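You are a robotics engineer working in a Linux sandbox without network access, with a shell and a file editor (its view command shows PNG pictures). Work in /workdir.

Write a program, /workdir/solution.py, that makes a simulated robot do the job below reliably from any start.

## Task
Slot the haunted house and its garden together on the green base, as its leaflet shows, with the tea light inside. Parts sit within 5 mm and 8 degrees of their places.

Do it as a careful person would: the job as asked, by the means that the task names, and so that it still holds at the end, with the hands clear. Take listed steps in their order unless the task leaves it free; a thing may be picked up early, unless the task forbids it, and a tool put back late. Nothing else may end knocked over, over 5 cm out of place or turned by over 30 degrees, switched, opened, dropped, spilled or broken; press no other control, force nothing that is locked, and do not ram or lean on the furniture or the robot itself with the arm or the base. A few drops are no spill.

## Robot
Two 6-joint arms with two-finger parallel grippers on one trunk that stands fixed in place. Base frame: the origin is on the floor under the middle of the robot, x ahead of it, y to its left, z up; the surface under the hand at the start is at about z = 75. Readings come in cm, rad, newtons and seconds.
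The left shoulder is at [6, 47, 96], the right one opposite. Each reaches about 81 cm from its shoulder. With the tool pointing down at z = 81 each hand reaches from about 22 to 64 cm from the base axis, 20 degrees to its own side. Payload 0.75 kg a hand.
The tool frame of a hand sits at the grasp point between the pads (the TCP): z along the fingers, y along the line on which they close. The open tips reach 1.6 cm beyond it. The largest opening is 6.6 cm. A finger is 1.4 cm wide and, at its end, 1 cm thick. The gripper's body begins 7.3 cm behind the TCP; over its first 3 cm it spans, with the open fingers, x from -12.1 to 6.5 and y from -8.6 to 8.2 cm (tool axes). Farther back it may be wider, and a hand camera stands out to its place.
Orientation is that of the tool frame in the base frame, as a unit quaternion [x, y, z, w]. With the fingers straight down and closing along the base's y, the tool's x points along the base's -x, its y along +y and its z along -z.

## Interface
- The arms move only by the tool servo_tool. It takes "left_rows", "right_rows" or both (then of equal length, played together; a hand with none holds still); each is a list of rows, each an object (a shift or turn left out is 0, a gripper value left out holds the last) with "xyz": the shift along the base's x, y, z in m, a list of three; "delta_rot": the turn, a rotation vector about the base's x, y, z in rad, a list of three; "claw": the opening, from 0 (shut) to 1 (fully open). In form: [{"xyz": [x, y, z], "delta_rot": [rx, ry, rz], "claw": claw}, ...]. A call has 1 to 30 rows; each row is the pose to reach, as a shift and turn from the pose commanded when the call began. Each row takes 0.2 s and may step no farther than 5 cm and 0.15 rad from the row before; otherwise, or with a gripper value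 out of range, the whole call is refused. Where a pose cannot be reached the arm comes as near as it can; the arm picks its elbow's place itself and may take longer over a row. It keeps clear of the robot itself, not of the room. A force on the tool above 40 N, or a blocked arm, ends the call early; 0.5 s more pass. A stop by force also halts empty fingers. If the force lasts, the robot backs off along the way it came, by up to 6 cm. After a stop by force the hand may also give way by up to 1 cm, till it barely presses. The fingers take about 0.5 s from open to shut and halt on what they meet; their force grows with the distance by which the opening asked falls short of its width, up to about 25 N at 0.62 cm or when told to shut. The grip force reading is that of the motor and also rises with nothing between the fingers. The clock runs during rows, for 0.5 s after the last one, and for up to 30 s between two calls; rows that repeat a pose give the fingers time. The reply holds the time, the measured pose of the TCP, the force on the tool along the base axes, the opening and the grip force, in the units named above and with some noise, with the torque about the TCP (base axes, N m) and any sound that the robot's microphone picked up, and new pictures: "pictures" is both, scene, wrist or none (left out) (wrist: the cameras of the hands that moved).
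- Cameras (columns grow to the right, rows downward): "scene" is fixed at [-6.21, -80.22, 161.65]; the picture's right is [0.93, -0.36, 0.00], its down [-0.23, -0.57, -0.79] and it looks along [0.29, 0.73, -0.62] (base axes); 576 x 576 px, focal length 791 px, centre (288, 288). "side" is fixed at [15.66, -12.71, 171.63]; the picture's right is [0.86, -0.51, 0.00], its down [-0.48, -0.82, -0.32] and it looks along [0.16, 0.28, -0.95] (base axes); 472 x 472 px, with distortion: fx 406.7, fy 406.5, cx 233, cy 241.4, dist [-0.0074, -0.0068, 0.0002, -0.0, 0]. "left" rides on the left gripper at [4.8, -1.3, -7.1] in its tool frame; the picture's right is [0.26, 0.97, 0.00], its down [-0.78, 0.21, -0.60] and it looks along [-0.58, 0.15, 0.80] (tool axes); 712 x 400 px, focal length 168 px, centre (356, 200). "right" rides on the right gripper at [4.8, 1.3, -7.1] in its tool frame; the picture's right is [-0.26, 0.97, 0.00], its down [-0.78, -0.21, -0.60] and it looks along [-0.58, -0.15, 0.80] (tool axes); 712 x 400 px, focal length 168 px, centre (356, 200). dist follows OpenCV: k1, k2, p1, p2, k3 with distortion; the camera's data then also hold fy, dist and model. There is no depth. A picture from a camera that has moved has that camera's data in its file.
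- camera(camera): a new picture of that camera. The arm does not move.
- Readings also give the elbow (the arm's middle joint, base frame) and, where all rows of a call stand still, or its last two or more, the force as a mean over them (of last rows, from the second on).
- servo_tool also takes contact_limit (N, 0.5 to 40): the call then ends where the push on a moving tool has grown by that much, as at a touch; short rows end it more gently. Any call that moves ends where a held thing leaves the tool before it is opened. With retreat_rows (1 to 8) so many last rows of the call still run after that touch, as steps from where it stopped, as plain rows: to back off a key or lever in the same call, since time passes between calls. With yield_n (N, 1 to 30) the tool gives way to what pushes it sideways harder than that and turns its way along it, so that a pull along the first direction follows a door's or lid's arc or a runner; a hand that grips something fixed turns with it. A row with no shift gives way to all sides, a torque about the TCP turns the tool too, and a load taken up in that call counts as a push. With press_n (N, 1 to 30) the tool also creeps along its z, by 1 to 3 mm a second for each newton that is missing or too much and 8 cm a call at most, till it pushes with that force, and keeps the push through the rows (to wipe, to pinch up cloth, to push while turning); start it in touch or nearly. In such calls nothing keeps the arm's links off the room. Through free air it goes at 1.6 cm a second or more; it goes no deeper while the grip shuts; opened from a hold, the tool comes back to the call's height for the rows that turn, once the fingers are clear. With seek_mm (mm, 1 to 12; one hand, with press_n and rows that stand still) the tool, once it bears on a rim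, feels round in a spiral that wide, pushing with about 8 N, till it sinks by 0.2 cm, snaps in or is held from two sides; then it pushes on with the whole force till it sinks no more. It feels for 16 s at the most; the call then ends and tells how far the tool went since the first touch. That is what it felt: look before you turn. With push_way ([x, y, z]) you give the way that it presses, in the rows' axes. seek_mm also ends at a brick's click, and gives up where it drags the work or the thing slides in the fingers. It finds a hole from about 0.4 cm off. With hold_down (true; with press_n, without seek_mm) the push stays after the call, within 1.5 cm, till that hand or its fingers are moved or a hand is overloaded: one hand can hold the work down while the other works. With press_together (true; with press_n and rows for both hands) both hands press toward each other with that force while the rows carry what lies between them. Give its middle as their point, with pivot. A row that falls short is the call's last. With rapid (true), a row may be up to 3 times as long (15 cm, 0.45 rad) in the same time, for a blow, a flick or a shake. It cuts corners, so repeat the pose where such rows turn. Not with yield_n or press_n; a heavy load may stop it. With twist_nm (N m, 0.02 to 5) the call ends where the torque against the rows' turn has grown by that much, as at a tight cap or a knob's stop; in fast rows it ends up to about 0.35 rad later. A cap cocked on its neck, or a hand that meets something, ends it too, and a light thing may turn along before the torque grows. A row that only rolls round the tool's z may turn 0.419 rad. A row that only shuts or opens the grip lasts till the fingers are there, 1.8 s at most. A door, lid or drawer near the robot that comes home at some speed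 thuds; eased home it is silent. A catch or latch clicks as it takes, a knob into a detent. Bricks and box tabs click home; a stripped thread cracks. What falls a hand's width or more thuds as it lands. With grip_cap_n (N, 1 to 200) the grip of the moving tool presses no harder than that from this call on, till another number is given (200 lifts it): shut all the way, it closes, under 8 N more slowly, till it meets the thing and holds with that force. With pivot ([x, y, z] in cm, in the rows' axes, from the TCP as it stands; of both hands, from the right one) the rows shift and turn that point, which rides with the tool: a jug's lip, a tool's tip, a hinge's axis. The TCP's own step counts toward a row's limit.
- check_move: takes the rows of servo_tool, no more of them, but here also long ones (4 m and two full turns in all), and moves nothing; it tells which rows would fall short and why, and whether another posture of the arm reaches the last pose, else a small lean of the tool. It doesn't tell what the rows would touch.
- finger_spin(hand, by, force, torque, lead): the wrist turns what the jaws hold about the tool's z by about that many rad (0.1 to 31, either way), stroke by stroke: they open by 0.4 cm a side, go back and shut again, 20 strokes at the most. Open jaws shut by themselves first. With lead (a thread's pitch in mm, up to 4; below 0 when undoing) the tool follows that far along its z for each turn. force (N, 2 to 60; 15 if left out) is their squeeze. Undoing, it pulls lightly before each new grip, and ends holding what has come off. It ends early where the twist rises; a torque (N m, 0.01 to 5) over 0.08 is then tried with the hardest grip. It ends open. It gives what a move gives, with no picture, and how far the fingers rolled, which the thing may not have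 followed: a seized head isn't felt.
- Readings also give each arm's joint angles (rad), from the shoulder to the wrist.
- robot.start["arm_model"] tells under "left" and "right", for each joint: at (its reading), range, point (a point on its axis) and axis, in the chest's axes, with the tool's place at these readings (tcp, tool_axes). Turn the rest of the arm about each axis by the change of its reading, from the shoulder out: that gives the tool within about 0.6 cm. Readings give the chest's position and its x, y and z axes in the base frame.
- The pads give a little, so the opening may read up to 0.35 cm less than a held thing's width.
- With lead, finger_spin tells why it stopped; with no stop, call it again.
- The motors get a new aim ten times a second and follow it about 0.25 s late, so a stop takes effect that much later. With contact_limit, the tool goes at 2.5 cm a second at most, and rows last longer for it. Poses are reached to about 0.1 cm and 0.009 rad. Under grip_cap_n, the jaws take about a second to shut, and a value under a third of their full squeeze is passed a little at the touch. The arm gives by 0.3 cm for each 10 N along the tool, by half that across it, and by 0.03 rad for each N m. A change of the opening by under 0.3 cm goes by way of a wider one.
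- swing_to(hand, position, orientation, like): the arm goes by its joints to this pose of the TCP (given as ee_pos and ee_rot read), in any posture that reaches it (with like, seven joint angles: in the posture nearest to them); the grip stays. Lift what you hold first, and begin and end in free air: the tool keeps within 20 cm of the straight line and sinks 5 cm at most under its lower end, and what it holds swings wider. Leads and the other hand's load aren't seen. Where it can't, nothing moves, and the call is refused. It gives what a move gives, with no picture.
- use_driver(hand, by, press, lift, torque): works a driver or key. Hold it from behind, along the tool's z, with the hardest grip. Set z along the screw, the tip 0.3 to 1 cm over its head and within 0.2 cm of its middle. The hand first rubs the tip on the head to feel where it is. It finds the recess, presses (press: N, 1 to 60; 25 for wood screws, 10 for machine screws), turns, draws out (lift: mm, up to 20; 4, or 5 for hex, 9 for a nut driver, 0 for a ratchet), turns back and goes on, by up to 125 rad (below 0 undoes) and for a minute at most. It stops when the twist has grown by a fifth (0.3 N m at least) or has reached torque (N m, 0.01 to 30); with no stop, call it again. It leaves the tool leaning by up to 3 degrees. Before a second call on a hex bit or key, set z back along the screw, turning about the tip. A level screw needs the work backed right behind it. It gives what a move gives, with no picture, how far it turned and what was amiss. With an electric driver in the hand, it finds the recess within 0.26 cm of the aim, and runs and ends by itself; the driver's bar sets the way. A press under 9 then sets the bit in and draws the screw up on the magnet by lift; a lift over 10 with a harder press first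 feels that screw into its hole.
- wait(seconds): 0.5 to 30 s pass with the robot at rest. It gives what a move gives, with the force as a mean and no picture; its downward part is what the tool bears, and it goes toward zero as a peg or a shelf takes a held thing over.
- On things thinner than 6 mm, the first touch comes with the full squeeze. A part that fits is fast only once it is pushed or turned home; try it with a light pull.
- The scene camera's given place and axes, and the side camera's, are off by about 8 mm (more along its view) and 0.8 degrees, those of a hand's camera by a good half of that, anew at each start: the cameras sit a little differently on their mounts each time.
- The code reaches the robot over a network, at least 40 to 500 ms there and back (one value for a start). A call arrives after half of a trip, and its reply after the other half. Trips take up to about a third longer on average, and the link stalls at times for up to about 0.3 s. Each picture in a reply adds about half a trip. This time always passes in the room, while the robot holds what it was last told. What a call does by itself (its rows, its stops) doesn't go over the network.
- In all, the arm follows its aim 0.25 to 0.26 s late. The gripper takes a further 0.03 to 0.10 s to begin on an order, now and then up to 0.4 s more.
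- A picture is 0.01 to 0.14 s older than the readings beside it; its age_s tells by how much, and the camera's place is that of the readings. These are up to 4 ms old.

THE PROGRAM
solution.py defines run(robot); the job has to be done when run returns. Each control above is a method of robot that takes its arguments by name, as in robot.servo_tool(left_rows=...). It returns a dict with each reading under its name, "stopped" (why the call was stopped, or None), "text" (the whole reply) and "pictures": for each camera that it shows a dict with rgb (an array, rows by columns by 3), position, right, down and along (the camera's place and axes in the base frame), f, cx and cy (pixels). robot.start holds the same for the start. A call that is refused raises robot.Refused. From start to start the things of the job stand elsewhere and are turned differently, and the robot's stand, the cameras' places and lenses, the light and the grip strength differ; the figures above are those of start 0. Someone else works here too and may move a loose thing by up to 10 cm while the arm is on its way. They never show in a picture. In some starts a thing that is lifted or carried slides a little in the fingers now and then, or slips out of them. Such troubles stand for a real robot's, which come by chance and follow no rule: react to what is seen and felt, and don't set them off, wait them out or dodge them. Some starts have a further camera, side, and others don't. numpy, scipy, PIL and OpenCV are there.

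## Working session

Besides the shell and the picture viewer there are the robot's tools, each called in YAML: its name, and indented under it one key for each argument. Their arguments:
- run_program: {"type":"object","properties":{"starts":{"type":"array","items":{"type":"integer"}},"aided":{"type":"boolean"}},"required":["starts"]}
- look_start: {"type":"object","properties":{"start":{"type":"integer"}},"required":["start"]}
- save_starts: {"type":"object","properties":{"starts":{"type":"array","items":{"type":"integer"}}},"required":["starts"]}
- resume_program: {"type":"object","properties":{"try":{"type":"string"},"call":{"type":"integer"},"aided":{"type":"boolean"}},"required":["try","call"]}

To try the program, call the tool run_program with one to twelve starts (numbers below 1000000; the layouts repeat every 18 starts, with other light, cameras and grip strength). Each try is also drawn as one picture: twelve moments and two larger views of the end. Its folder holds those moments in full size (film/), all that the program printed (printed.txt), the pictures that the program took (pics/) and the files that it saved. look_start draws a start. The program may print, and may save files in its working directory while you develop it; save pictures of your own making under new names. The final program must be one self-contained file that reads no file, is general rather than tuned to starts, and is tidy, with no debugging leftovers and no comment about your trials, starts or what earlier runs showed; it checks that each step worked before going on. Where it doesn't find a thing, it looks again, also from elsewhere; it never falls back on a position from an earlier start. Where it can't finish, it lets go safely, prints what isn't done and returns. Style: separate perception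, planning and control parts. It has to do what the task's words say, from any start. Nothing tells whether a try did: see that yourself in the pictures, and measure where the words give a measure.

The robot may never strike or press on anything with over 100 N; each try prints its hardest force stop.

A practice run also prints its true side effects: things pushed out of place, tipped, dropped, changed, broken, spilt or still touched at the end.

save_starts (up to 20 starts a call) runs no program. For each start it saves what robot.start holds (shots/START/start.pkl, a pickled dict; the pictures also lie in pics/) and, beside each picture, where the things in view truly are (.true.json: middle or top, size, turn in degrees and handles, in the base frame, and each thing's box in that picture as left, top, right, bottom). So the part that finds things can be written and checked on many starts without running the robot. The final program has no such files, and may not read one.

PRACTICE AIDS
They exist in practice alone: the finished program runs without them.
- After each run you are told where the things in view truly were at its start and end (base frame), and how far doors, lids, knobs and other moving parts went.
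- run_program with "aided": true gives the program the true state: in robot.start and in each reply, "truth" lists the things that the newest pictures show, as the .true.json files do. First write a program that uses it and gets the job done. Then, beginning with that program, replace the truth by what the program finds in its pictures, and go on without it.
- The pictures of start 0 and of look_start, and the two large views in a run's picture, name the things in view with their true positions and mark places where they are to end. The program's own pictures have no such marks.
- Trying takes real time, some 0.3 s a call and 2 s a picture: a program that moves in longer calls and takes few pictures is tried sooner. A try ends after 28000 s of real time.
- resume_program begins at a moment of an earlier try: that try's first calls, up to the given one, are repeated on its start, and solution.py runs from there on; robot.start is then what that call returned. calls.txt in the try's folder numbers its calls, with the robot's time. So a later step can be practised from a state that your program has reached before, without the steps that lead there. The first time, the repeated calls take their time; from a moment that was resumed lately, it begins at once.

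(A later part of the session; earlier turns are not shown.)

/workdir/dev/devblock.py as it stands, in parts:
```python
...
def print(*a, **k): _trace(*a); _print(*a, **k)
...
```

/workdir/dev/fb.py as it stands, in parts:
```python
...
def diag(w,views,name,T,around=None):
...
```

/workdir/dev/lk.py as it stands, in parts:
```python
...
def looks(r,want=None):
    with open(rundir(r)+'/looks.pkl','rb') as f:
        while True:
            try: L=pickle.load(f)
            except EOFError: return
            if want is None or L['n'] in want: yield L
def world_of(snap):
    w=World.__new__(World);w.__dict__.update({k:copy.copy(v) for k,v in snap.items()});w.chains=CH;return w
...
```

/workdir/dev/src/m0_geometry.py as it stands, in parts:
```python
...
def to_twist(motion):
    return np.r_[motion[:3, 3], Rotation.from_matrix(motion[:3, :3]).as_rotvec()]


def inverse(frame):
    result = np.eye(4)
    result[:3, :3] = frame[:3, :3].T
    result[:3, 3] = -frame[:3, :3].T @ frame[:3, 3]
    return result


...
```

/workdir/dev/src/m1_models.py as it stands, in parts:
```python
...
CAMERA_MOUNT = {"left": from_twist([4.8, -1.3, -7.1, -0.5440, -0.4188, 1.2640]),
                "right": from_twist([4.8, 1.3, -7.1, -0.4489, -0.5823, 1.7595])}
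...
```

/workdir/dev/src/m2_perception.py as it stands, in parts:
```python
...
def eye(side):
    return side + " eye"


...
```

View /workdir/dev/a.png

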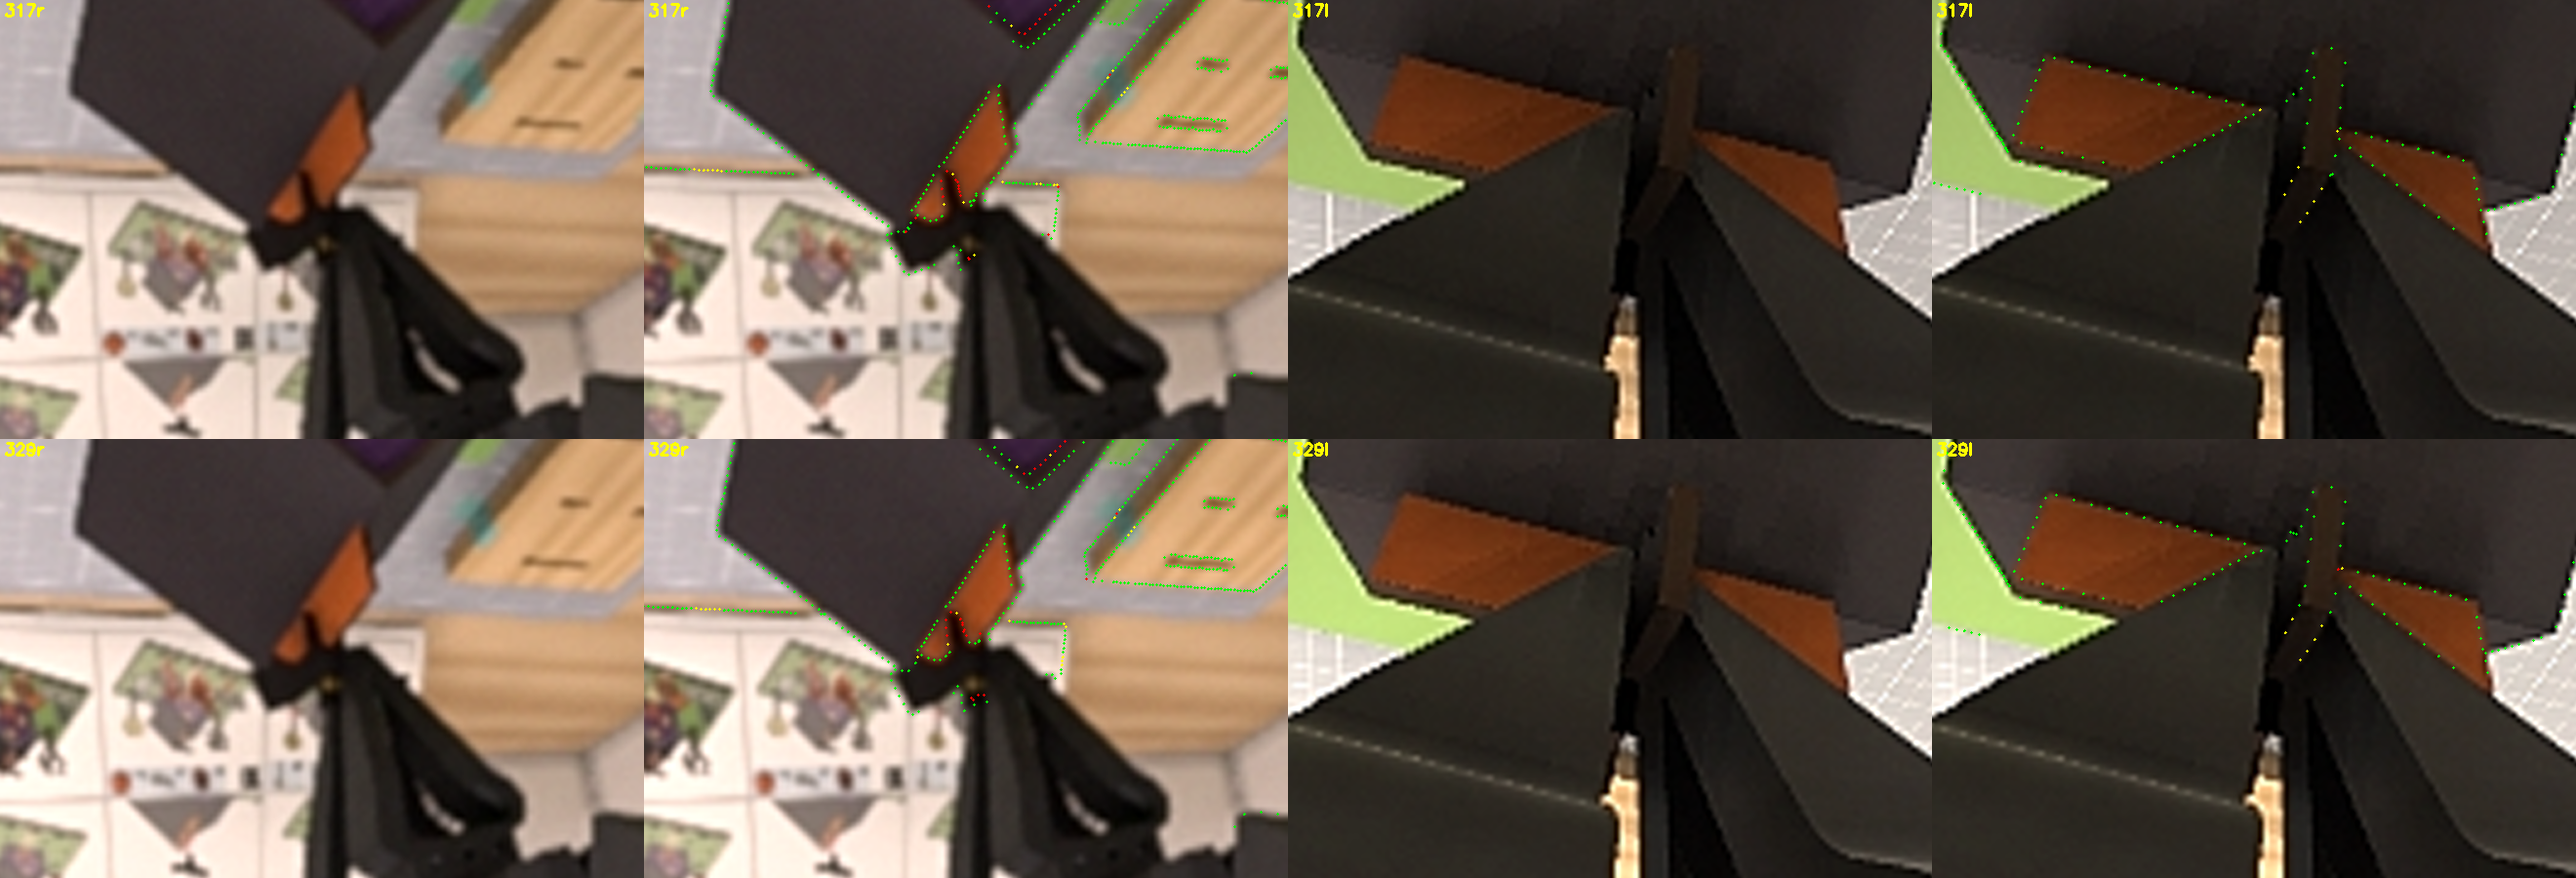

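```bash
cd /workdir; sed -n '120,290p;318,437p' dev/src/m1*.py
```

```text
def plates():
    """The flat parts of the kit."""
    gable = [(5.2, 0), (5.2, 6.2), (4.42, 6.83), (4.19, 6.3), (4.19, 3.1), (3.81, 3.1), (3.81, 6.3),
             (3.58, 6.85), (3.58, 7.51), (0, 10.4)]
    gable_pinches = ((0, 8.2), (1.6, 7.2), (-1.6, 7.2))
    pickets = [[(y + 0.35, 2.1), (y + 0.35, 2.55), (y, 3.0), (y - 0.35, 2.55), (y - 0.35, 2.1)]
               for y in (3.85, 2.75, 1.65, 0.55)]
    both = (-1, 1)
    return {
        "rear wall": plate(
            mirrored(tab(2.2), gable), PURPLE,
            [(window(1.72 * s, 0.82, 2.58, 5.4), YELLOW) for s in both],
            gable_pinches),
        "door wall": plate(
            mirrored(tab(0.8, 2.4), gable), PURPLE,
            [(window(2.52 * s, 0.62, 2.16, 4.62), YELLOW) for s in both] +
            [(window(0, 1.12, 0.04, 4.05), ORANGE), (arc(0, 7.0, 1.12), YELLOW)],
            gable_pinches),
        "side wall": plate(
            mirrored([(2.78, 0), (3.01, 0.55), (3.01, 3.1), (3.39, 3.1), (3.39, 0.55), (3.62, 0),
                      (4.4, 0), (4.4, 6.6)]), PURPLE,
            [(window(1.1 * s, 0.68, 2.17, 5.05), YELLOW) for s in both], ((0, 4.7),)),
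        "fence": plate(
            mirrored(tab(2.8), [(4.2, 0)], *pickets), WHITE,
            [(rectangle(1.1 * k - 0.2, 1.1 * k + 0.2, 0.75, 1.6), OPEN) for k in range(-3, 4)],
            ((0, 1.2), (2.2, 1.7), (-2.2, 1.7))),
        "moon": plate(
            mirrored(tab(1.0), [(1.5, 0), (0.38, 0.8)], arc(0, 8.8, 2.31, -80.5, 90, 14)), MOON,
            [(mirrored([(1.48, 0), (0.38, 0.8)]), BLACK), (rectangle(-0.38, 0.38, 0.8, 6.5), BLACK)],
            ((0, 8.6),), ((8.8, 4.6), (5.2, 0.76), (3.2, 0.76))),
        "forked tree": plate(
            mirrored(tab(1.2), [(1.7, 0), (0.85, 0.8), (0.8, 4.42), (2.0, 6.3), (3.05, 7.25),
                                (2.8, 7.6), (2.1, 7.0), (2.03, 8.25), (2.8, 9.25), (2.55, 9.5),
                                (1.97, 8.95), (1.87, 9.8), (1.32, 9.8), (1.6, 6.85), (0.45, 5.15),
                                (0.19, 4.8), (0.19, 2.2)]), BARK, [],
            ((0, 3.4), (1.75, 6.3), (-1.75, 6.3)), ((3.5, 1.6), (2.2, 1.65))),
        "tall tree": plate(
            mirrored([(0.19, 2.2), (0.19, 0.55), (0.42, 0), (1.7, 0), (0.84, 0.85), (0.7, 5.58),
                      (2.45, 6.7), (2.9, 8.8), (2.38, 8.92), (2.03, 7.05), (0.52, 6.08),
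                      (0.1, 10.8)]), BARK, [],
            ((0, 7.4), (0, 9.0), (2.2, 6.8), (-2.2, 6.8)), ((4.6, 1.45), (3.3, 1.55))),
        "ghost": plate(
            mirrored(tab(1.4), [(2.0, 0), (1.6, 2.22), (2.2, 3.2)], arc(0, 4.2, 1.41, -23, 90, 7)),
            WHITE, [(arc(0, 3.5, 0.3, count=8), BLACK)] +
            [(arc(0.5 * s, 4.45, 0.24, count=8), BLACK) for s in both], ((0, 3.6),), ((4.3, 2.8), (2.1, 3.3))),
        "gate": plate(
            mirrored(tab(1.64), [(2.2, 0)], arc(0, 2.4, 2.21, 0, 90, 7)), ORANGE,
            [(rectangle(0.7 * k - 0.12, 0.7 * k + 0.12, 0.6, top), BLACK)
             for k, top in zip(range(-2, 3), (3.15, 3.65, 3.8, 3.65, 3.15))],
            ((0, 2.9), (0, 3.3)), ((2.0, 4.4),)),
        "gravestone": plate(
            mirrored(tab(0.8), [(1.4, 0)], arc(0, 2.4, 1.41, 0, 90, 6)), GREY,
            [(rectangle(-0.15, 0.15, 1.15, 3.0), BLACK), (rectangle(-0.7, 0.7, 2.15, 2.45), BLACK)],
            ((0, 2.0),), ((2.0, 2.8),)),
        "bat": plate(
            mirrored([(0.19, 0.78), (0.19, 0.35), (0.38, 0), (0.62, 0), (0.68, 1.3), (1.3, 1.68),
                      (1.9, 1.45), (2.25, 2.0), (2.9, 2.02), (2.45, 3.27), (1.5, 3.0), (0.6, 2.48),
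                      (0.5, 3.2), (0.2, 2.8)]), BLACK, [],
            ((0, 2.05), (1.25, 1.6), (-1.25, 1.6)), ((0.75, 1.3),)),
    }


RIDGE = 0.386
CREST = 1.8
EAVES = 4.89


def roof():
    """Two slabs, a keel and a notched crest. The ridge runs along y, with the origin under it."""
    slabs = [loft([level([(0, 0), (6.05, -EAVES), (6.24, -4.656), (0, RIDGE)], z) for z in (-4.6, 4.6)],
                  SLATE, BURNT, frame=pose(yaw=yaw) @ PLATE_AXES) for yaw in (90, -90)]
    keel = loft([level(rectangle(-0.85, 0.85, -y, y), z) for y, z in ((2.4, -1.75), (2.95, -0.7))], DOWEL)
    crest = plywood(mirrored([(3.2, -0.1), (3.2, CREST), (0.42, CREST), (0.19, CREST - 0.55),
                              (0.19, CREST - 1.0)]), ORANGE, frame=pose(z=RIDGE))
    return Shape(slabs + [keel, crest], "roof", (Hold(0, RIDGE + 0.35),))


def tea_light():
    """Where the fingers find no room beside its body, they take it by its plastic flame."""
    return Shape([lathe([(1.88, 0), (1.88, 1.68)], WHITE, 24),
                  lathe([(0.25, 1.95), (0.42, 2.55), (0.3, 3.15), (0.06, 3.8)], FLAME, 8)],
                 "light", (Hold(0, 1.3, 3.8), Hold(0, 1.6, 3.8, 1.0), Hold(0, 2.65, 0.8, 2.5)), rests=(0, 90, 132))


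PEG = 0.8


def pumpkin():
    """The origin is where the peg leaves the body."""
    return Shape([lathe([(0.5, 0), (1.15, 0.3), (1.38, 0.95), (1.32, 1.5), (1.02, 2.05)], ORANGE),
                  lathe([(0.16, -PEG), (0.29, -0.6), (0.29, 0.02)], DOWEL, 8),
                  lathe([(0.2, 2.03), (0.17, 2.8)], STEM, 8)],
                 "pumpkin", (Hold(0, 1.1, 2.76),), foot=(0.29, -PEG), rests=(0, 48, 110))


def board(half_x, half_y, paint, sides, decals):
    """A slab with its origin in the middle of its top."""
    outline = rectangle(-half_x, half_x, -half_y, half_y)
    return Shape([loft([level(outline, z) for z in (-BOARD, 0)], sides, paint,
                       [(level(loop, 0), colour) for loop, colour in decals])])


def slot_marks(slots, width):
    """The dark openings of slots, each given as (x, y, half the length of the tab that it takes)."""
    lip = width / 2 - 0.12
    return [(rectangle(x - width / 2, x + width / 2, y - half - lip, y + half + lip), SLOT)
            for x, y, half in slots]


SLOTS = {
    "base": ((6.4, -10.3, 1.0), (6.2, 0, 2.2), (4.3, 10, 1.2), (1.0, -10.3, 1.4), (-0.2, 2.4, 0.8),
             (-0.2, -2.4, 0.8), (-2.8, 10, 0.8), (-7.4, 7.8, 2.8), (-7.4, -7.8, 2.8), (-7.4, 0, 1.64)),
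    "wall rack": ((10.5, 0, 2.2), (6.3, 2.4, 0.8), (6.3, -2.4, 0.8), (2.1, 0, 4.4), (-2.1, 0, 4.4),
                  (-6.3, 0, 2.8), (-10.5, 0, 2.8)),
    "garden rack": ((8.8, 0, 1.0), (4.6, 4.2, 1.2), (4.6, -4.4, 1.7), (0.4, 4.2, 1.64), (0.4, -4.0, 1.4),
                    (-3.8, 4.2, 0.8), (-3.8, -3.8, 0.68)),
}
HOLES = {"base": ((-3.9, 4.2), (-3.9, -5.2)), "wall rack": (), "garden rack": ((-8.6, 3.0), (-8.6, -3.0))}
RECESS_DEPTH = 0.4
LEAFLET_LEAN = 31.0


def fixtures():
    holes = {name: [(arc(x, y, 0.46 if name == "base" else 0.34, count=10), SLOT) for x, y in spots]
             for name, spots in HOLES.items()}
    path = [([(-8.95, -1.9), (-0.33, -0.97), (-0.33, 0.97), (-8.95, 1.9)], SAND)]
    recess = [(arc(3, 0, 2.03, count=24), RECESS)]
    return {
        "base": board(8.97, 13.47, GREEN, SLOT,
                      path + recess + holes["base"] + slot_marks(SLOTS["base"], MOUTH)),
        "wall rack": board(12.55, 6.0, OAK, DOWEL, slot_marks(SLOTS["wall rack"], 0.36)),
        "garden rack": board(10.8, 8.0, PINE, DOWEL,
                             holes["garden rack"] + slot_marks(SLOTS["garden rack"], 0.36)),
        "leaflet": Shape([box(0, 0.3, -21.4, 21.4, 0, 31.2, PAPER, pose(pitch=LEAFLET_LEAN))]),
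    }


def kit():
    """The shape of every thing by its name."""
    shapes = {**fixtures(), **plates(), "roof": roof(), "tea light": tea_light(), "pumpkin": pumpkin()}
    for name in ("side wall", "fence", "pumpkin"):
        shapes["first " + name] = shapes["second " + name] = shapes.pop(name)
    return shapes


SHAPES = kit()


def tipped(frame):
    """Whether a part in this pose has fallen over."""
    return angle_between(frame[:3, 2], UP) > 45


def edgewise(name, grip):
    """Whether a grip, the tool's pose in a part's frame, is one on the edges of a plate."""
    return SHAPES[name].kind == "plate" and abs(grip[1, 1]) > 0.7


# The rack in which each plate comes, and its place there.
RACKED = {
    "rear wall": ("wall rack", pose(10.5, 0)),
    "door wall": ("wall rack", pose(6.3, 0)),
    "first side wall": ("wall rack", pose(2.1, 0, -TAB_DEPTH)),
    "second side wall": ("wall rack", pose(-2.1, 0, -TAB_DEPTH)),
    "first fence": ("wall rack", pose(-6.3, 0)),
    "second fence": ("wall rack", pose(-10.5, 0)),
    "moon": ("garden rack", pose(8.8, 0)),
    "forked tree": ("garden rack", pose(4.6, 4.2)),
    "tall tree": ("garden rack", pose(4.6, -4.4, -TAB_DEPTH)),
    "gate": ("garden rack", pose(0.4, 4.2)),
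    "ghost": ("garden rack", pose(0.4, -4.0)),
NEEDS = {**dict(zip(list(STEPS)[1:7], STEPS)), **SUPPORT}

# The heights over its place at which a part enters what guides it, if not the length of a tab.
ENTRIES = {"tea light": (RECESS_DEPTH,), "first side wall": (6.85, 3.75), "second side wall": (6.85, 3.75),
           "roof": (1.8,), "bat": (1.78,), "tall tree": (5.3, 2.95),
           "first pumpkin": (PEG,), "second pumpkin": (PEG,)}

# The hand, in its tool frame. A finger is given by rows of z, its two x and its inner and outer y.
MAX_GAP = 6.6
TIP = np.array([0.35, 0.0, 1.63])
FINGER_TIP = ((-1.5, -1.233, 1.47, 0.3, 1.5), (1.63, -0.138, 0.837, 0.0, 0.194))
FINGER_NECK = ((-5.5, -2.8, 3.3, 0.1, 2.75), (-1.5, -1.28, 1.55, 0.25, 1.56))
FINGER_ROOT = ((-7.3, -2.4, 2.6, 0.2, 2.9), (-5.5, -2.8, 3.3, 0.1, 2.75))


def finger(rows, sign, material):
    return loft([level(rectangle(x0, x1, sign * y0, sign * y1), z) for z, x0, x1, y0, y1 in rows], material)


FINGERS = {sign: (finger(FINGER_TIP, sign, FINGER), finger(FINGER_NECK, sign, HIDDEN),
                  finger(FINGER_ROOT, sign, HIDDEN)) for sign in (-1, 1)}
PALM = (box(-3.6, 3.6, -8.4, 8.4, -10.9, -7.3, HIDDEN),
        box(-12.1, -3.6, -4.5, 4.5, -15.0, -9.5, HIDDEN),
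        box(-3.6, 3.6, -3.6, 3.6, -23.0, -10.9, HIDDEN))
CAMERA_HOUSING = {"left": box(3.0, 6.5, -3.2, 0.2, -9.8, -6.9, HIDDEN),
                  "right": box(3.0, 6.5, -0.2, 3.2, -9.8, -6.9, HIDDEN)}
CAMERA_MOUNT = {"left": from_twist([4.8, -1.3, -7.1, -0.5440, -0.4188, 1.2640]),
                "right": from_twist([4.8, 1.3, -7.1, -0.4489, -0.5823, 1.7595])}
FOREARM = box(-3.5, 3.5, -3.5, 3.5, -3.0, 33.0, HIDDEN)
STAND = box(-20.0, 17.7, -62.0, 62.0, 60.0, 83.7, OPEN)
ARM_FOOT = (lathe([(10.0, -13.0), (10.0, -7.6), (5.3, -3.4)], HIDDEN), lathe([(5.5, -8.0), (5.0, 4.0)], HIDDEN))


def finger_solids(gap):
    """The pieces of both fingers with their poses in the tool frame."""
    return [(solid, pose(y=sign * gap / 2)) for sign in (-1, 1) for solid in FINGERS[sign]]


def hand_solids(side, gap):
    return finger_solids(gap) + [(solid, np.eye(4)) for solid in (*PALM, CAMERA_HOUSING[side])]


class Chain:
    """The kinematics of one arm, whose last three axes meet in the wrist."""

    JOINTS = [0, 1, 3, 4, 5, 6]

    def __init__(self, model, chest):
        self.home = np.array(model["at"])[self.JOINTS]
        self.limits = np.array(model["range"])[self.JOINTS]
        self.point = np.array(model["point"])[self.JOINTS] + chest
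        self.axis = unit(np.array(model["axis"])[self.JOINTS])
        self.tool = pose(*(np.array(model["tcp"]) + chest))
        self.tool[:3, :3] = Rotation.from_matrix(np.array(model["tool_axes"]).T).as_matrix()
        self.shoulder, self.elbow, self.wrist = self.point[[1, 2, 4]]

    def links(self, joints):
        """How far each link has moved from its pose in the model."""
        motion, result = np.eye(4), []
        for axis, point, angle in zip(self.axis, self.point, joints - self.home):
            turn = from_twist(np.r_[0, 0, 0, axis * angle])
            turn[:3, 3] = point - turn[:3, :3] @ point
            motion = motion @ turn
            result.append(motion)
        return result

    def forward(self, joints):
        return self.links(joints)[-1] @ self.tool

    def twists(self, joints):
        """The twist of the tool, about the base's origin, for a turn of each joint."""
        links = np.array(self.links(joints))
        axes = np.einsum("jab,jb->ja", links[:, :3, :3], self.axis)
        points = np.einsum("jab,jb->ja", links[:, :3, :3], self.point) + links[:, :3, 3]
        return np.r_[np.cross(points, axes).T, axes.T]

    def swung(self, joints, height):
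        """The joints after the shoulder alone has raised the tool by this height."""
        shoulder = self.twists(joints)[:, 1]
        rise = (shoulder[:3] + np.cross(shoulder[3:], self.forward(joints)[:3, 3]))[2]
        return joints + np.eye(6)[1] * height / rise

    def forearm(self, joints):
        """A frame at the elbow whose z points to the wrist."""
        along = unit(self.wrist - self.elbow)
        frame = pose(*self.elbow)
        frame[:3, :3] = np.c_[self.axis[2], np.cross(along, self.axis[2]), along]
        return self.links(joints)[2] @ frame

    def _turn_onto(self, joint, start, end):
        axis = self.axis[joint]
        return np.arctan2(axis @ skew(start) @ end, start @ end - (axis @ start) * (axis @ end))

    def _turn(self, joint, angle):
        return cv2.Rodrigues(self.axis[joint] * angle)[0]

    def _wrapped(self, joint, change):
        return (self.home[joint] + change + np.pi) % (2 * np.pi) - np.pi

    def solve(self, tool):
        """The joints for a tool pose, elbow up and wrist bent down; None where it is too far."""
        motion = tool @ inverse(self.tool)
        reach = apply(motion, self.wrist) - self.shoulder
        upper, lower = self.elbow - self.shoulder, self.wrist - self.elbow
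        cosine = (reach @ reach - upper @ upper - lower @ lower) / (
            2 * np.linalg.norm(upper) * np.linalg.norm(lower))
        if abs(cosine) >= 1:
            return None
        waist = self._turn_onto(0, skew(self.axis[1]) @ UP, reach)
        elbow = np.arccos(cosine) - self._turn_onto(2, upper, lower)
        turn = self._turn(0, waist)
        lift = self._turn_onto(1, upper + self._turn(2, elbow) @ lower, turn.T @ reach)
        rest = (turn @ self._turn(1, lift) @ self._turn(2, elbow)).T @ motion[:3, :3]
        aim = rest @ self.axis[5]
        pitch = np.arccos(np.clip(aim @ self.axis[3], -1, 1)) - self.home[4]
        roll = self._turn_onto(3, self._turn(4, pitch) @ self.axis[5], aim)
        rest = (self._turn(3, roll) @ self._turn(4, pitch)).T @ rest
        spin = self._turn_onto(5, self.axis[4], rest @ self.axis[4])
        changes = waist, lift, elbow, roll, pitch, spin
        return np.array([self._wrapped(joint, change) for joint, change in enumerate(changes)])
```

```bash
cd /workdir; sed -n 1,160p runs/025_start57/trace.txt | cut -c1-220 | grep -v "park" | sed -n 50,160p
```

```text
[50 219s]    look r: base (216, 0.68) [('r', 'garden rack', (268, 0.3)), ('r', 'moon', (187, 0.19)), ('r', 'ghost', (109, 0.19))]
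[52 225s]    look r: base (425, 0.78) 
[52 225s]    find second pumpkin 2 True None [ 23.77 -15.33  76.04] [-0.09  0.38 -1.04] tilt 0 3.2s
[54 232s]    look r: base (44, 0.88) 
[56 238s]    look r: base (131, 0.74) [('r', 'garden rack', (455, 0.19))]
[56 238s]    find second pumpkin 2 True None [ 23.74 -15.16  75.85] [-1.26 -0.3  -0.19] tilt 1 2.8s
[56 238s]   survey -> base [32.12 16.51 76.38] [-0.03  0.15  2.41]
wall rack [36.24 40.38 76.45] [0.11 0.13 0.34]
garden rack [39.22 -8.4  76.46] [-0.05  0.08  0.47]
leaflet [54.97 16.02 75.25] [-0.55  1.41  0.11]
roof [49.5  19.86 79.91] [  0.02   0.07 -89.84]
first pumpkin [ 47.07 -17.96  75.65] [ 28.44  43.64 -68.32]
second pumpkin [ 23.74 -15.16  75.85] [-1.26 -0.3  -0.19]
{'left': array([-0.78,  0.58,  1.35, -0.09, -1.33,  5.04]), 'right': array([-0.98,  0.03, -0.73,  4.61,  1.37, -1.01])}
[56 238s] ===== tea light 
[56 238s] search ('tea light', None)
[58 272s]    find roof 1 True None [48.96 20.89 79.9 ] [  0.02  -0.01 -89.68] tilt 0 2.7s
[58 272s]    look l: base (236, 0.86) [('l', 'left', (72, 0.29)), ('l', 'rear wall', (101, 0.31)), ('l', 'roof', (121, 0.26))]
[60 280s]    find roof 1 True None [48.79 21.73 79.89] [ -0.02  -0.02 -89.14] tilt 0 3.7s
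[60 280s]    look l: base (216, 0.83) [('l', 'wall rack', (143, 0.3)), ('l', 'garden rack', (280, 0.24)), ('l', 'rear wall', (167, 0.04)), ('l', 'door wall', (352, 0.03)), ('l', 'roof', (147, 0.18)), ('l', 'first side wa
[60 280s]    find tea light 2 False  3.7s
[62 291s]    look r: base (197, 0.69) 
[64 296s]    look r: base (266, 0.71) 
[64 296s]    find tea light 2 True None [44.72  4.66 76.95] [-42.87  84.34  43.32] tilt 92 2.5s
[66 304s]    find roof 1 False  4.3s
[66 304s]    find tea light 1 True None [44.73  7.27 74.99] [-0.   -0.01 -0.02] tilt 0 1.3s
[66 304s]    look l: base (54, 0.92) [('l', 'left', (76, 0.32)), ('l', 'garden rack', (215, 0.25)), ('l', 'gate', (155, 0.02)), ('l', 'roof', (142, 0.11))]
[69 320s]    find tea light 1 True None [46.63  5.39 75.03] [0.   0.01 0.6 ] tilt 0 1.4s
[69 320s]    look l: base (419, 0.42) [('l', 'left', (75, 0.26)), ('l', 'garden rack', (191, 0.2)), ('l', 'rear wall', (89, 0.13)), ('l', 'gravestone', (60, 0.0))]
[69 320s]    find tea light 2 True None [46.65  5.43 75.04] [0.   0.03 0.4 ] tilt 0 3.0s
[69 320s] take tea light left lean 0 pinch [0.  0.  0.8] at [46.65  5.43 75.04] tilt 0 -> base True
[71 330s]    find roof 1 True None [49.27 20.25 79.88] [  0.     0.01 -90.33] tilt 0 2.6s
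[71 330s]    look l: base (445, 0.35) F (58, 0.83)  in base [ 14.08 -13.21  -1.31] [-0.1  -0.02 -1.14] [('l', 'left', (68, 0.05)), ('l', 'garden rack', (346, 0.2)), ('l', 'gate', (98, 0.06)), ('l', 'gravestone', (101, 0.
[72 336s]     settle 1 calls -> 0.4 [ 0.08 -0.09 -0.05] [-0.16 -0.01 -0.17]
[73 339s]     line True asked [ 0.09 -0.08 -3.55] got [-0.07  0.02 -3.45] force [-4.5, 4.3, 1.6] gap 5.61
[74 340s]    look l: base (433, 0.35) F (82, 0.79)  in base [ 14.04 -13.18  -1.37] [-0.04 -0.01 -0.1 ] [('l', 'left', (73, 0.11)), ('l', 'garden rack', (327, 0.03)), ('l', 'gate', (72, 0.0))]
[76 344s]     settle 2 calls -> 0.9 [ 0.    0.04 -0.13] [-0.25 -0.01 -0.18]
[77 345s]   grip -> 0.00 gap 0.75 force 25.5
[78 346s]   grip -> 5.60 gap 5.53 force 0.0
tea light: the fingers did not shut on it
[79 348s] search ('tea light', array([46.02,  5.32, 76.88]))
[81 351s]    find tea light 1 True None [45.73  5.22 74.98] [ 0.02 -0.   -0.66] tilt 0 1.6s
[81 351s]    look l: base (508, 0.36) [('l', 'left', (63, 0.2)), ('l', 'garden rack', (280, 0.13)), ('l', 'gravestone', (57, 0.01))]
[85 366s]    find roof 1 True None [48.42 20.96 79.86] [  0.02  -0.03 -90.58] tilt 0 3.5s
[85 366s]    find tea light 1 True None [44.7   6.02 74.99] [ 0.01 -0.02 -4.12] tilt 0 2.2s
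[85 366s]    look l: base (170, 0.8) [('l', 'rear wall', (182, 0.14)), ('l', 'door wall', (43, 0.0)), ('l', 'moon', (37, 0.3)), ('l', 'forked tree', (194, 0.08)), ('l', 'roof', (81, 0.18))]
[85 366s]    find tea light 2 True None [44.71  6.01 74.98] [ 0.01 -0.04 -4.42] tilt 0 4.0s
[85 366s] take tea light left lean 0 pinch [0.   0.   2.15] at [44.71  6.01 74.98] tilt 0 -> base True
[87 386s]    look l: base (325, 0.66) F (57, 0.19)  in base [ 10.85 -11.87  -1.39] [-0.05 -0.19 -6.11] [('l', 'left', (63, 0.05)), ('l', 'forked tree', (77, 0.03)), ('l', 'tall tree', (41, 0.0)), ('l', 'ghost', (65, 0.11
[87 386s]    find tea light 1 True None [46.7   5.78 75.  ] [-0.03 -0.01  3.73] tilt 0 2.2s
tea light: it lies otherwise than it did
[87 386s] search ('tea light', array([46.7 ,  5.78, 76.9 ]))
[89 393s]    find tea light 1 True None [46.62  6.65 74.98] [-0.02  0.   -2.18] tilt 0 1.9s
[89 393s]    look l: base (261, 0.8) [('l', 'left', (77, 0.19)), ('l', 'garden rack', (137, 0.21)), ('l', 'moon', (70, 0.02)), ('l', 'forked tree', (106, 0.12)), ('l', 'ghost', (56, 0.16))]
[91 402s]    find base 1 True None [26.93 16.19 76.5 ] [  0.    -0.   -88.71] tilt 0 2.5s
[91 402s]    find tea light 1 True None [44.55  5.8  74.99] [ 0.01 -0.03 -7.92] tilt 0 2.0s
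[91 402s]    look l: base (95, 0.7) [('l', 'left', (70, 0.32)), ('l', 'rear wall', (197, 0.12)), ('l', 'door wall', (91, 0.03)), ('l', 'forked tree', (179, 0.06))]
[91 402s]    find tea light 2 False  4.2s
[93 414s]    look l: base (159, 0.34) [('l', 'left', (78, 0.34)), ('l', 'base', (159, 0.34)), ('l', 'rear wall', (191, 0.06)), ('l', 'door wall', (205, 0.07)), ('l', 'moon', (87, 0.1)), ('l', 'forked tree', (230, 0.08)),
[95 421s]    find roof 1 True None [49.17 20.4  79.94] [ 0.02 -0.01 90.02] tilt 0 2.9s
[95 421s]    find tea light 1 True None [45.5  5.4 75. ] [-0.01  0.01  1.61] tilt 0 1.4s
[95 421s]    look l: base (211, 0.5) [('l', 'left', (77, 0.31)), ('l', 'forked tree', (104, 0.24)), ('l', 'gravestone', (54, 0.34))]
[95 421s]    find tea light 2 False  4.5s
[97 434s]    find base 1 True None [32.43 16.5  76.53] [-0.    0.06  2.36] tilt 0 3.0s
[97 434s]    look l: base (405, 0.1) [('l', 'left', (72, 0.26)), ('l', 'base', (405, 0.1))]
[99 442s]    find roof 1 True None [48.65 19.77 79.87] [ 0.08 -0.02 89.61] tilt 0 2.9s
[99 442s]    look l: base (477, 0.83) [('l', 'left', (62, 0.22)), ('l', 'wall rack', (155, 0.25))]
[99 442s]    find tea light 2 False  4.2s
[101 455s]    look r: base (0, 0.0) [('r', 'roof', (62, 0.31))]
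[103 461s]    look r: base (0, 0.0) 
[103 461s]    find tea light 2 False  4.4s
[105 470s]    find tea light 1 True None [45.48  4.52 75.  ] [-0.   -0.05 -4.25] tilt 0 1.6s
[105 470s]    look l: base (507, 0.74) [('l', 'left', (76, 0.24)), ('l', 'rear wall', (40, 0.2)), ('l', 'door wall', (56, 0.09)), ('l', 'tea light', (43, 0.26))]
[107 477s]    look l: base (511, 0.74) [('l', 'left', (72, 0.17)), ('l', 'garden rack', (303, 0.31)), ('l', 'gravestone', (36, 0.2)), ('l', 'bat', (41, 0.19)), ('l', 'roof', (62, 0.3)), ('l', 'second side wall', (37, 0.0
[107 477s]    find tea light 2 False  4.0s
[109 487s]    look r: base (27, 0.84) 
[111 492s]    find roof 1 False  3.7s
[111 492s]    look r: base (305, 0.7) [('r', 'roof', (91, 0.32))]
[111 492s]    find tea light 2 False  4.6s
[113 507s]    look l: base (85, 0.92) [('l', 'left', (81, 0.22)), ('l', 'wall rack', (359, 0.2)), ('l', 'rear wall', (121, 0.29)), ('l', 'first side wall', (62, 0.21)), ('l', 'second side wall', (67, 0.08)), ('l', 'secon
[115 513s]    look l: base (651, 0.68) [('l', 'left', (76, 0.12)), ('l', 'wall rack', (171, 0.09)), ('l', 'leaflet', (68, 0.04)), ('l', 'rear wall', (98, 0.25)), ('l', 'door wall', (138, 0.21)), ('l', 'first side wall', 
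[115 513s]    find tea light 2 False  5.2s
[117 524s]    look r: base (0, 0.0) 
[119 528s]    look r: base (0, 0.0) 
[119 528s]    find tea light 2 False  3.8s
[121 537s]    look l: base (88, 0.85) [('l', 'left', (81, 0.23)), ('l', 'wall rack', (228, 0.21)), ('l', 'rear wall', (60, 0.15)), ('l', 'door wall', (182, 0.01)), ('l', 'first side wall', (141, 0.04)), ('l', 'second sid
[123 542s]    look l: base (32, 0.83) [('l', 'left', (69, 0.03)), ('l', 'wall rack', (295, 0.13)), ('l', 'door wall', (43, 0.16)), ('l', 'first side wall', (38, 0.13)), ('l', 'second side wall', (97, 0.08))]
[123 542s]    find tea light 2 False  3.6s
[123 542s] search ('tea light',)
[125 550s]    find roof 1 True None [48.61 20.42 79.88] [  0.04   0.05 -90.51] tilt 0 4.1s
[125 550s]    find tea light 1 True None [44.7   5.73 74.99] [-0.01 -0.03 -4.25] tilt 0 1.9s
[125 550s]    look l: base (360, 0.82) [('l', 'left', (66, 0.3)), ('l', 'roof', (137, 0.26))]
[127 562s]    look l: base (439, 0.66) [('l', 'left', (69, 0.2))]
[127 562s]    find tea light 2 True None [44.31  6.25 74.98] [-0.   -0.05 -2.99] tilt 0 4.3s
[129 572s]    find tea light 1 True None [45.7   5.37 74.97] [ 0.02 -0.01 -1.22] tilt 0 2.0s
[129 572s]    look l: base (468, 0.73) [('l', 'left', (69, 0.08)), ('l', 'tea light', (46, 0.33))]
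[131 581s]    find tea light 1 True None [44.93  5.71 75.  ] [ 0.   -0.02 -6.76] tilt 0 1.9s
[131 581s]    find second pumpkin 1 False  2.0s
[131 581s]    look l: base (201, 0.89) [('l', 'left', (65, 0.28)), ('l', 'forked tree', (134, 0.13)), ('l', 'tall tree', (112, 0.04))]
[131 581s]    find tea light 2 True None [46.01  4.75 75.03] [0.09 0.02 6.92] tilt 0 3.8s
[131 581s] take tea light left lean 18 pinch [ 0.   -0.15  1.12] at [46.01  4.75 75.03] tilt 0 -> base True
[133 597s]    look l: base (50, 0.92) F (57, 0.15)  in base [ 13.41 -13.06  -1.36] [-0.01 -0.26  5.16] [('l', 'left', (78, 0.02)), ('l', 'garden rack', (306, 0.23)), ('l', 'gravestone', (119, 0.09))]
[133 597s]    find tea light 1 True None [45.42  6.34 75.  ] [-0.02 -0.03  1.48] tilt 0 2.4s
tea light: it lies otherwise than it did
[134 602s] search ('tea light', array([45.42,  6.34, 76.9 ]))
[136 605s]    look l: base (131, 0.86) [('l', 'left', (81, 0.17)), ('l', 'garden rack', (336, 0.25)), ('l', 'gravestone', (63, 0.14))]
[138 611s]    find tea light 1 True None [47.22  5.9  75.03] [-0.03 -0.   -1.76] tilt 0 2.2s
[138 611s]    find first pumpkin 1 True None [ 23.94 -16.5   76.83] [-19.45 108.32  13.27] tilt 110 1.7s
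[138 611s]    look l: base (371, 0.58) [('l', 'left', (77, 0.13)), ('l', 'moon', (76, 0.03)), ('l', 'forked tree', (83, 0.14)), ('l', 'gate', (62, 0.03))]
```

```bash
cd /workdir; sed -n 1,52p runs/025_start57/trace.txt | cut -c1-330 | grep -v "park"; python3 - <<'E'
import sys;sys.path.insert(0,'dev')
from lk import *
print([ (L['n']) for L in looks('25.57')][:12])
E
```

```text
[0 0s] survey 
[3 5s]    look l: base None | r: base None 
[3 5s]    find base 2 True None [32.01 16.84 76.5 ] [ 0.   -0.    2.77] tilt 0 5.5s
[3 5s]    find wall rack 2 True None [35.77 40.02 76.5 ] [ 0.03 -0.02  0.9 ] tilt 0 5.1s
[3 5s]    find garden rack 2 True None [39.3 -8.5 76.5] [ 0.01 -0.    0.91] tilt 0 4.9s
[6 26s]    look l: base (169, 0.81) | r: base (98, 0.87) 
[6 26s]    find roof 4 True None [48.84 20.99 79.92] [  0.01  -0.01 -89.43] tilt 0 9.4s
[6 26s]    find tea light 4 False  7.5s
[6 26s]    find first pumpkin 4 True None [ 48.12 -18.94  75.6 ] [-70.59  14.25 144.72] tilt 52 6.6s
[6 26s]    find second pumpkin 4 False  6.2s
[6 26s] search ('tea light',)
[8 60s]    look l: base (214, 0.82) 
[10 65s]    find roof 1 True None [48.52 21.82 79.89] [ -0.03  -0.02 -89.01] tilt 0 3.6s
[10 65s]    look l: base (204, 0.8) [('l', 'left', (74, 0.32)), ('l', 'wall rack', (113, 0.34)), ('l', 'garden rack', (282, 0.29)), ('l', 'rear wall', (157, 0.03)), ('l', 'door wall', (373, 0.02)), ('l', 'roof', (114, 0.15)), ('l', 'first side wall', (79, 0.01))]
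[10 65s]    find tea light 2 False  3.5s
[12 77s]    look r: base (297, 0.87) 
[14 82s]    find roof 1 True None [48.39 20.61 79.9 ] [  0.     0.05 -89.02] tilt 0 3.6s
[14 82s]    look r: base (303, 0.73) 
[14 82s]    find tea light 2 False  4.1s
[16 94s]    look r: base (0, 0.0) 
[18 99s]    look r: base (0, 0.0) 
[18 99s]    find tea light 2 False  3.5s
[20 106s]    find roof 1 True None [48.08 21.29 79.85] [-0.14  0.16 90.19] tilt 0 2.7s
[20 106s]    look l: base (8, 0.91) [('l', 'garden rack', (244, 0.2)), ('l', 'forked tree', (90, 0.08)), ('l', 'tall tree', (38, 0.15)), ('l', 'ghost', (89, 0.0)), ('l', 'gate', (97, 0.0)), ('l', 'roof', (91, 0.25))]
[22 116s]    find roof 1 True None [49.12 20.52 79.9 ] [ 0.07 -0.06 90.61] tilt 0 1.8s
[22 116s]    look l: base (326, 0.63) [('l', 'forked tree', (95, 0.07)), ('l', 'gate', (157, 0.25)), ('l', 'gravestone', (53, 0.18)), ('l', 'roof', (138, 0.17))]
[22 116s]    find tea light 2 False  2.8s
[24 125s]    look r: base (0, 0.0) 
[26 130s]    look r: base (396, 0.77) [('r', 'rear wall', (43, 0.17))]
[26 130s]    find tea light 2 False  3.8s
[28 139s]    look l: base (614, 0.6) [('l', 'left', (63, 0.31)), ('l', 'wall rack', (149, 0.07)), ('l', 'leaflet', (45, 0.03)), ('l', 'rear wall', (42, 0.08)), ('l', 'door wall', (127, 0.1)), ('l', 'roof', (57, 0.09)), ('l', 'first side wall', (57, 0.1)), ('l', 'second side wall', (60, 0.15))]
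[30 144s]    look l: base (330, 0.74) [('l', 'wall rack', (216, 0.3)), ('l', 'rear wall', (91, 0.13)), ('l', 'roof', (43, 0.06)), ('l', 'first side wall', (69, 0.13)), ('l', 'second side wall', (65, 0.03))]
[30 144s]    find tea light 2 False  3.7s
[32 153s]    find roof 1 False  2.9s
[32 153s]    look l: base (378, 0.78) [('l', 'left', (72, 0.25)), ('l', 'roof', (80, 0.21)), ('l', 'second side wall', (36, 0.27))]
[34 161s]    look l: base (466, 0.71) [('l', 'left', (61, 0.27)), ('l', 'wall rack', (114, 0.18)), ('l', 'garden rack', (181, 0.28)), ('l', 'forked tree', (48, 0.22)), ('l', 'gate', (160, 0.23)), ('l', 'gravestone', (101, 0.08))]
[34 161s]    find tea light 2 False  3.0s
[36 169s]    look l: base (39, 0.87) [('l', 'left', (67, 0.19)), ('l', 'wall rack', (281, 0.13)), ('l', 'door wall', (38, 0.13)), ('l', 'roof', (62, 0.1)), ('l', 'first side wall', (39, 0.09)), ('l', 'second side wall', (82, 0.09))]
[38 175s]    look l: base (68, 0.85) [('l', 'wall rack', (236, 0.06)), ('l', 'door wall', (206, 0.01)), ('l', 'first side wall', (146, 0.02)), ('l', 'second side wall', (73, 0.02)), ('l', 'first fence', (111, 0.06)), ('l', 'second fence', (103, 0.19))]
[38 175s]    find tea light 2 False  2.8s
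[38 175s] search ('first pumpkin', array([ 47.49, -18.86,  76.17]))
[40 184s]    look r: base (0, 0.0) 
[43 193s]    look r: base (52, 0.77) 
[43 193s]    find first pumpkin 2 True None [ 47.08 -17.99  75.68] [ 28.42  43.55 -68.26] tilt 49 2.1s
[43 193s] search ('second pumpkin',)
[45 200s]    find roof 1 True None [49.54 19.59 79.89] [  0.04   0.07 -89.82] tilt 0 2.0s
[45 200s]    look l: base (595, 0.66) [('l', 'wall rack', (114, 0.27)), ('l', 'garden rack', (133, 0.09)), ('l', 'door wall', (46, 0.14))]
[47 207s]    look l: base (453, 0.82) [('l', 'left', (65, 0.32))]
[47 207s]    find second pumpkin 2 False  2.5s
[50 219s]    look r: base (216, 0.68) [('r', 'garden rack', (268, 0.3)), ('r', 'moon', (187, 0.19)), ('r', 'ghost', (109, 0.19))]
[52 225s]    look r: base (425, 0.78) 
[3, 6, 8, 10, 12, 14, 16, 18, 20, 22, 24, 26]
```

```bash
cd /workdir; python3 dev/lk.py 25.57 3,6,8l,10l 2 full 1; cat > dev/r3.py <<'E'
import sys;sys.path.insert(0,'dev')
from lk import *
for L in looks(sys.argv[1],[3,6,8,10,20,60,100,300,500]):
    for key in ('before','after'):
        w=world_of(L[key]);s='left'
        d=to_twist(inverse(CAMERA_MOUNT[s])@w.local[eye(s)]);sd=np.sqrt(np.diag(w.cov))
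        print(L['n'],key,np.degrees(w.offset[s]),d[:3],np.degrees(d[3:]),'sd',np.degrees(sd[w.index[s]]),sd[w.index[eye(s)]][:3])
    print('   ',[{k:v for k,v in x.items()} for x in L['seen']][0])
E
python3 dev/r3.py 25.57 | cut -c1-400
```

```text
3 before [0. 0. 0. 0. 0. 0.] [0. 0. 0.] [0. 0. 0.] sd [0.6 0.6 0.6 1.6 1.6 4.5] [0.3 0.3 0.3]
3 after [0. 0. 0. 0. 0. 0.] [ 0.46  0.58 -0.16] [-0.19  0.09 -0.61] sd [0.6 0.6 0.6 1.6 1.6 4.5] [0.06 0.06 0.04]
    {'left': (71, 0.44), 'right': (0, 0.0)}
6 before [-0.18  1.31  1.58 -0.18 -2.17  6.06] [ 0.46  0.57 -0.15] [-0.21  0.03 -0.65] sd [0.42 0.36 0.4  0.37 0.4  0.76] [0.06 0.05 0.04]
6 after [-0.38  1.05  1.75 -0.4  -2.12  5.57] [ 0.47  0.6  -0.14] [-0.01 -0.04 -0.63] sd [0.2  0.26 0.34 0.27 0.32 0.37] [0.05 0.05 0.04]
    {'left': (74, 0.36), 'base': (169, 0.81), 'wall rack': (190, 0.86), 'garden rack': (155, 0.85), 'rear wall': (62, 0.79), 'door wall': (66, 0.86), 'moon': (122, 0.8), 'forked tree': (90, 0.87), 'tall tree': (84, 0.86), 'ghost': (0, 0.0), 'gate': (35, 0.89), 'gravestone': (0, 0.0), 'bat': (0, 0.0), 'first side wall': (43, 0.84), 'second side wall': (76, 0.78), 'first fence': (92, 0.89), 'second 
8 before [-0.53  0.55  2.38 -0.17 -1.97  5.47] [ 0.5   0.51 -0.14] [-0.56 -0.18 -0.8 ] sd [0.15 0.19 0.25 0.17 0.22 0.29] [0.04 0.04 0.04]
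8 after [-0.61  0.97  1.48 -0.03 -1.38  5.38] [ 0.46  0.48 -0.05] [-0.51 -0.05 -0.79] sd [0.14 0.16 0.21 0.15 0.2  0.28] [0.04 0.03 0.04]
    {'left': (73, 0.38), 'base': (214, 0.82), 'wall rack': (305, 0.81), 'garden rack': (189, 0.82), 'leaflet': (26, 0.78), 'rear wall': (121, 0.45), 'door wall': (170, 0.82), 'moon': (81, 0.84), 'forked tree': (151, 0.86), 'tall tree': (14, 0.85), 'ghost': (0, 0.0), 'gate': (0, 0.0), 'gravestone': (0, 0.0), 'bat': (0, 0.0), 'roof': (112, 0.87), 'first side wall': (54, 0.87), 'second side wall': (1
10 before [-0.61  0.97  1.48 -0.03 -1.38  5.38] [ 0.46  0.48 -0.05] [-0.51 -0.05 -0.79] sd [0.14 0.16 0.21 0.15 0.2  0.28] [0.04 0.03 0.04]
10 after [-0.71  1.11  1.02  0.22 -1.32  5.07] [ 0.4   0.46 -0.02] [-0.64  0.25 -0.74] sd [0.11 0.15 0.17 0.11 0.17 0.24] [0.03 0.03 0.04]
    {'left': (74, 0.32), 'base': (204, 0.8), 'wall rack': (113, 0.34), 'garden rack': (282, 0.29), 'leaflet': (121, 0.66), 'rear wall': (157, 0.03), 'door wall': (373, 0.02), 'moon': (3, 0.0), 'forked tree': (17, 0.39), 'tall tree': (4, 0.53), 'ghost': (35, 0.75), 'gate': (53, 0.56), 'gravestone': (37, 0.82), 'bat': (21, 0.78), 'roof': (114, 0.15), 'first side wall': (79, 0.01), 'second side wall'
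20 before [-0.73  1.18  0.93  0.15 -1.23  5.04] [ 0.4   0.43 -0.01] [-0.77  0.2  -0.8 ] sd [0.09 0.14 0.16 0.11 0.16 0.23] [0.03 0.03 0.04]
20 after [-0.66  1.14  0.94  0.02 -1.23  5.07] [ 0.4   0.45 -0.01] [-0.68  0.18 -0.8 ] sd [0.08 0.12 0.15 0.1  0.15 0.19] [0.02 0.02 0.03]
    {'left': (73, 0.45), 'base': (8, 0.91), 'wall rack': (0, 0.0), 'garden rack': (244, 0.2), 'leaflet': (207, 0.72), 'rear wall': (0, 0.0), 'door wall': (0, 0.0), 'moon': (22, 0.12), 'forked tree': (90, 0.08), 'tall tree': (38, 0.15), 'ghost': (89, 0.0), 'gate': (97, 0.0), 'gravestone': (0, 0.0), 'bat': (20, 0.0), 'roof': (91, 0.25), 'first side wall': (0, 0.0), 'second side wall': (0, 0.0), 'fir
60 before [-0.79  0.64  1.25 -0.03 -1.31  5.01] [0.3  0.48 0.26] [-0.2   0.36 -0.6 ] sd [0.05 0.07 0.1  0.05 0.07 0.15] [0.02 0.02 0.02]
60 after [-0.81  0.66  1.16  0.   -1.3   4.96] [0.29 0.47 0.27] [-0.24  0.4  -0.6 ] sd [0.05 0.07 0.1  0.05 0.07 0.14] [0.02 0.02 0.02]
    {'left': (77, 0.38), 'base': (216, 0.83), 'wall rack': (143, 0.3), 'garden rack': (280, 0.24), 'leaflet': (125, 0.66), 'rear wall': (167, 0.04), 'door wall': (352, 0.03), 'moon': (0, 0.0), 'forked tree': (11, 0.21), 'tall tree': (0, 0.0), 'ghost': (22, 0.82), 'gate': (52, 0.64), 'gravestone': (40, 0.72), 'bat': (21, 0.68), 'roof': (147, 0.18), 'first side wall': (78, 0.07), 'second side wall':
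```

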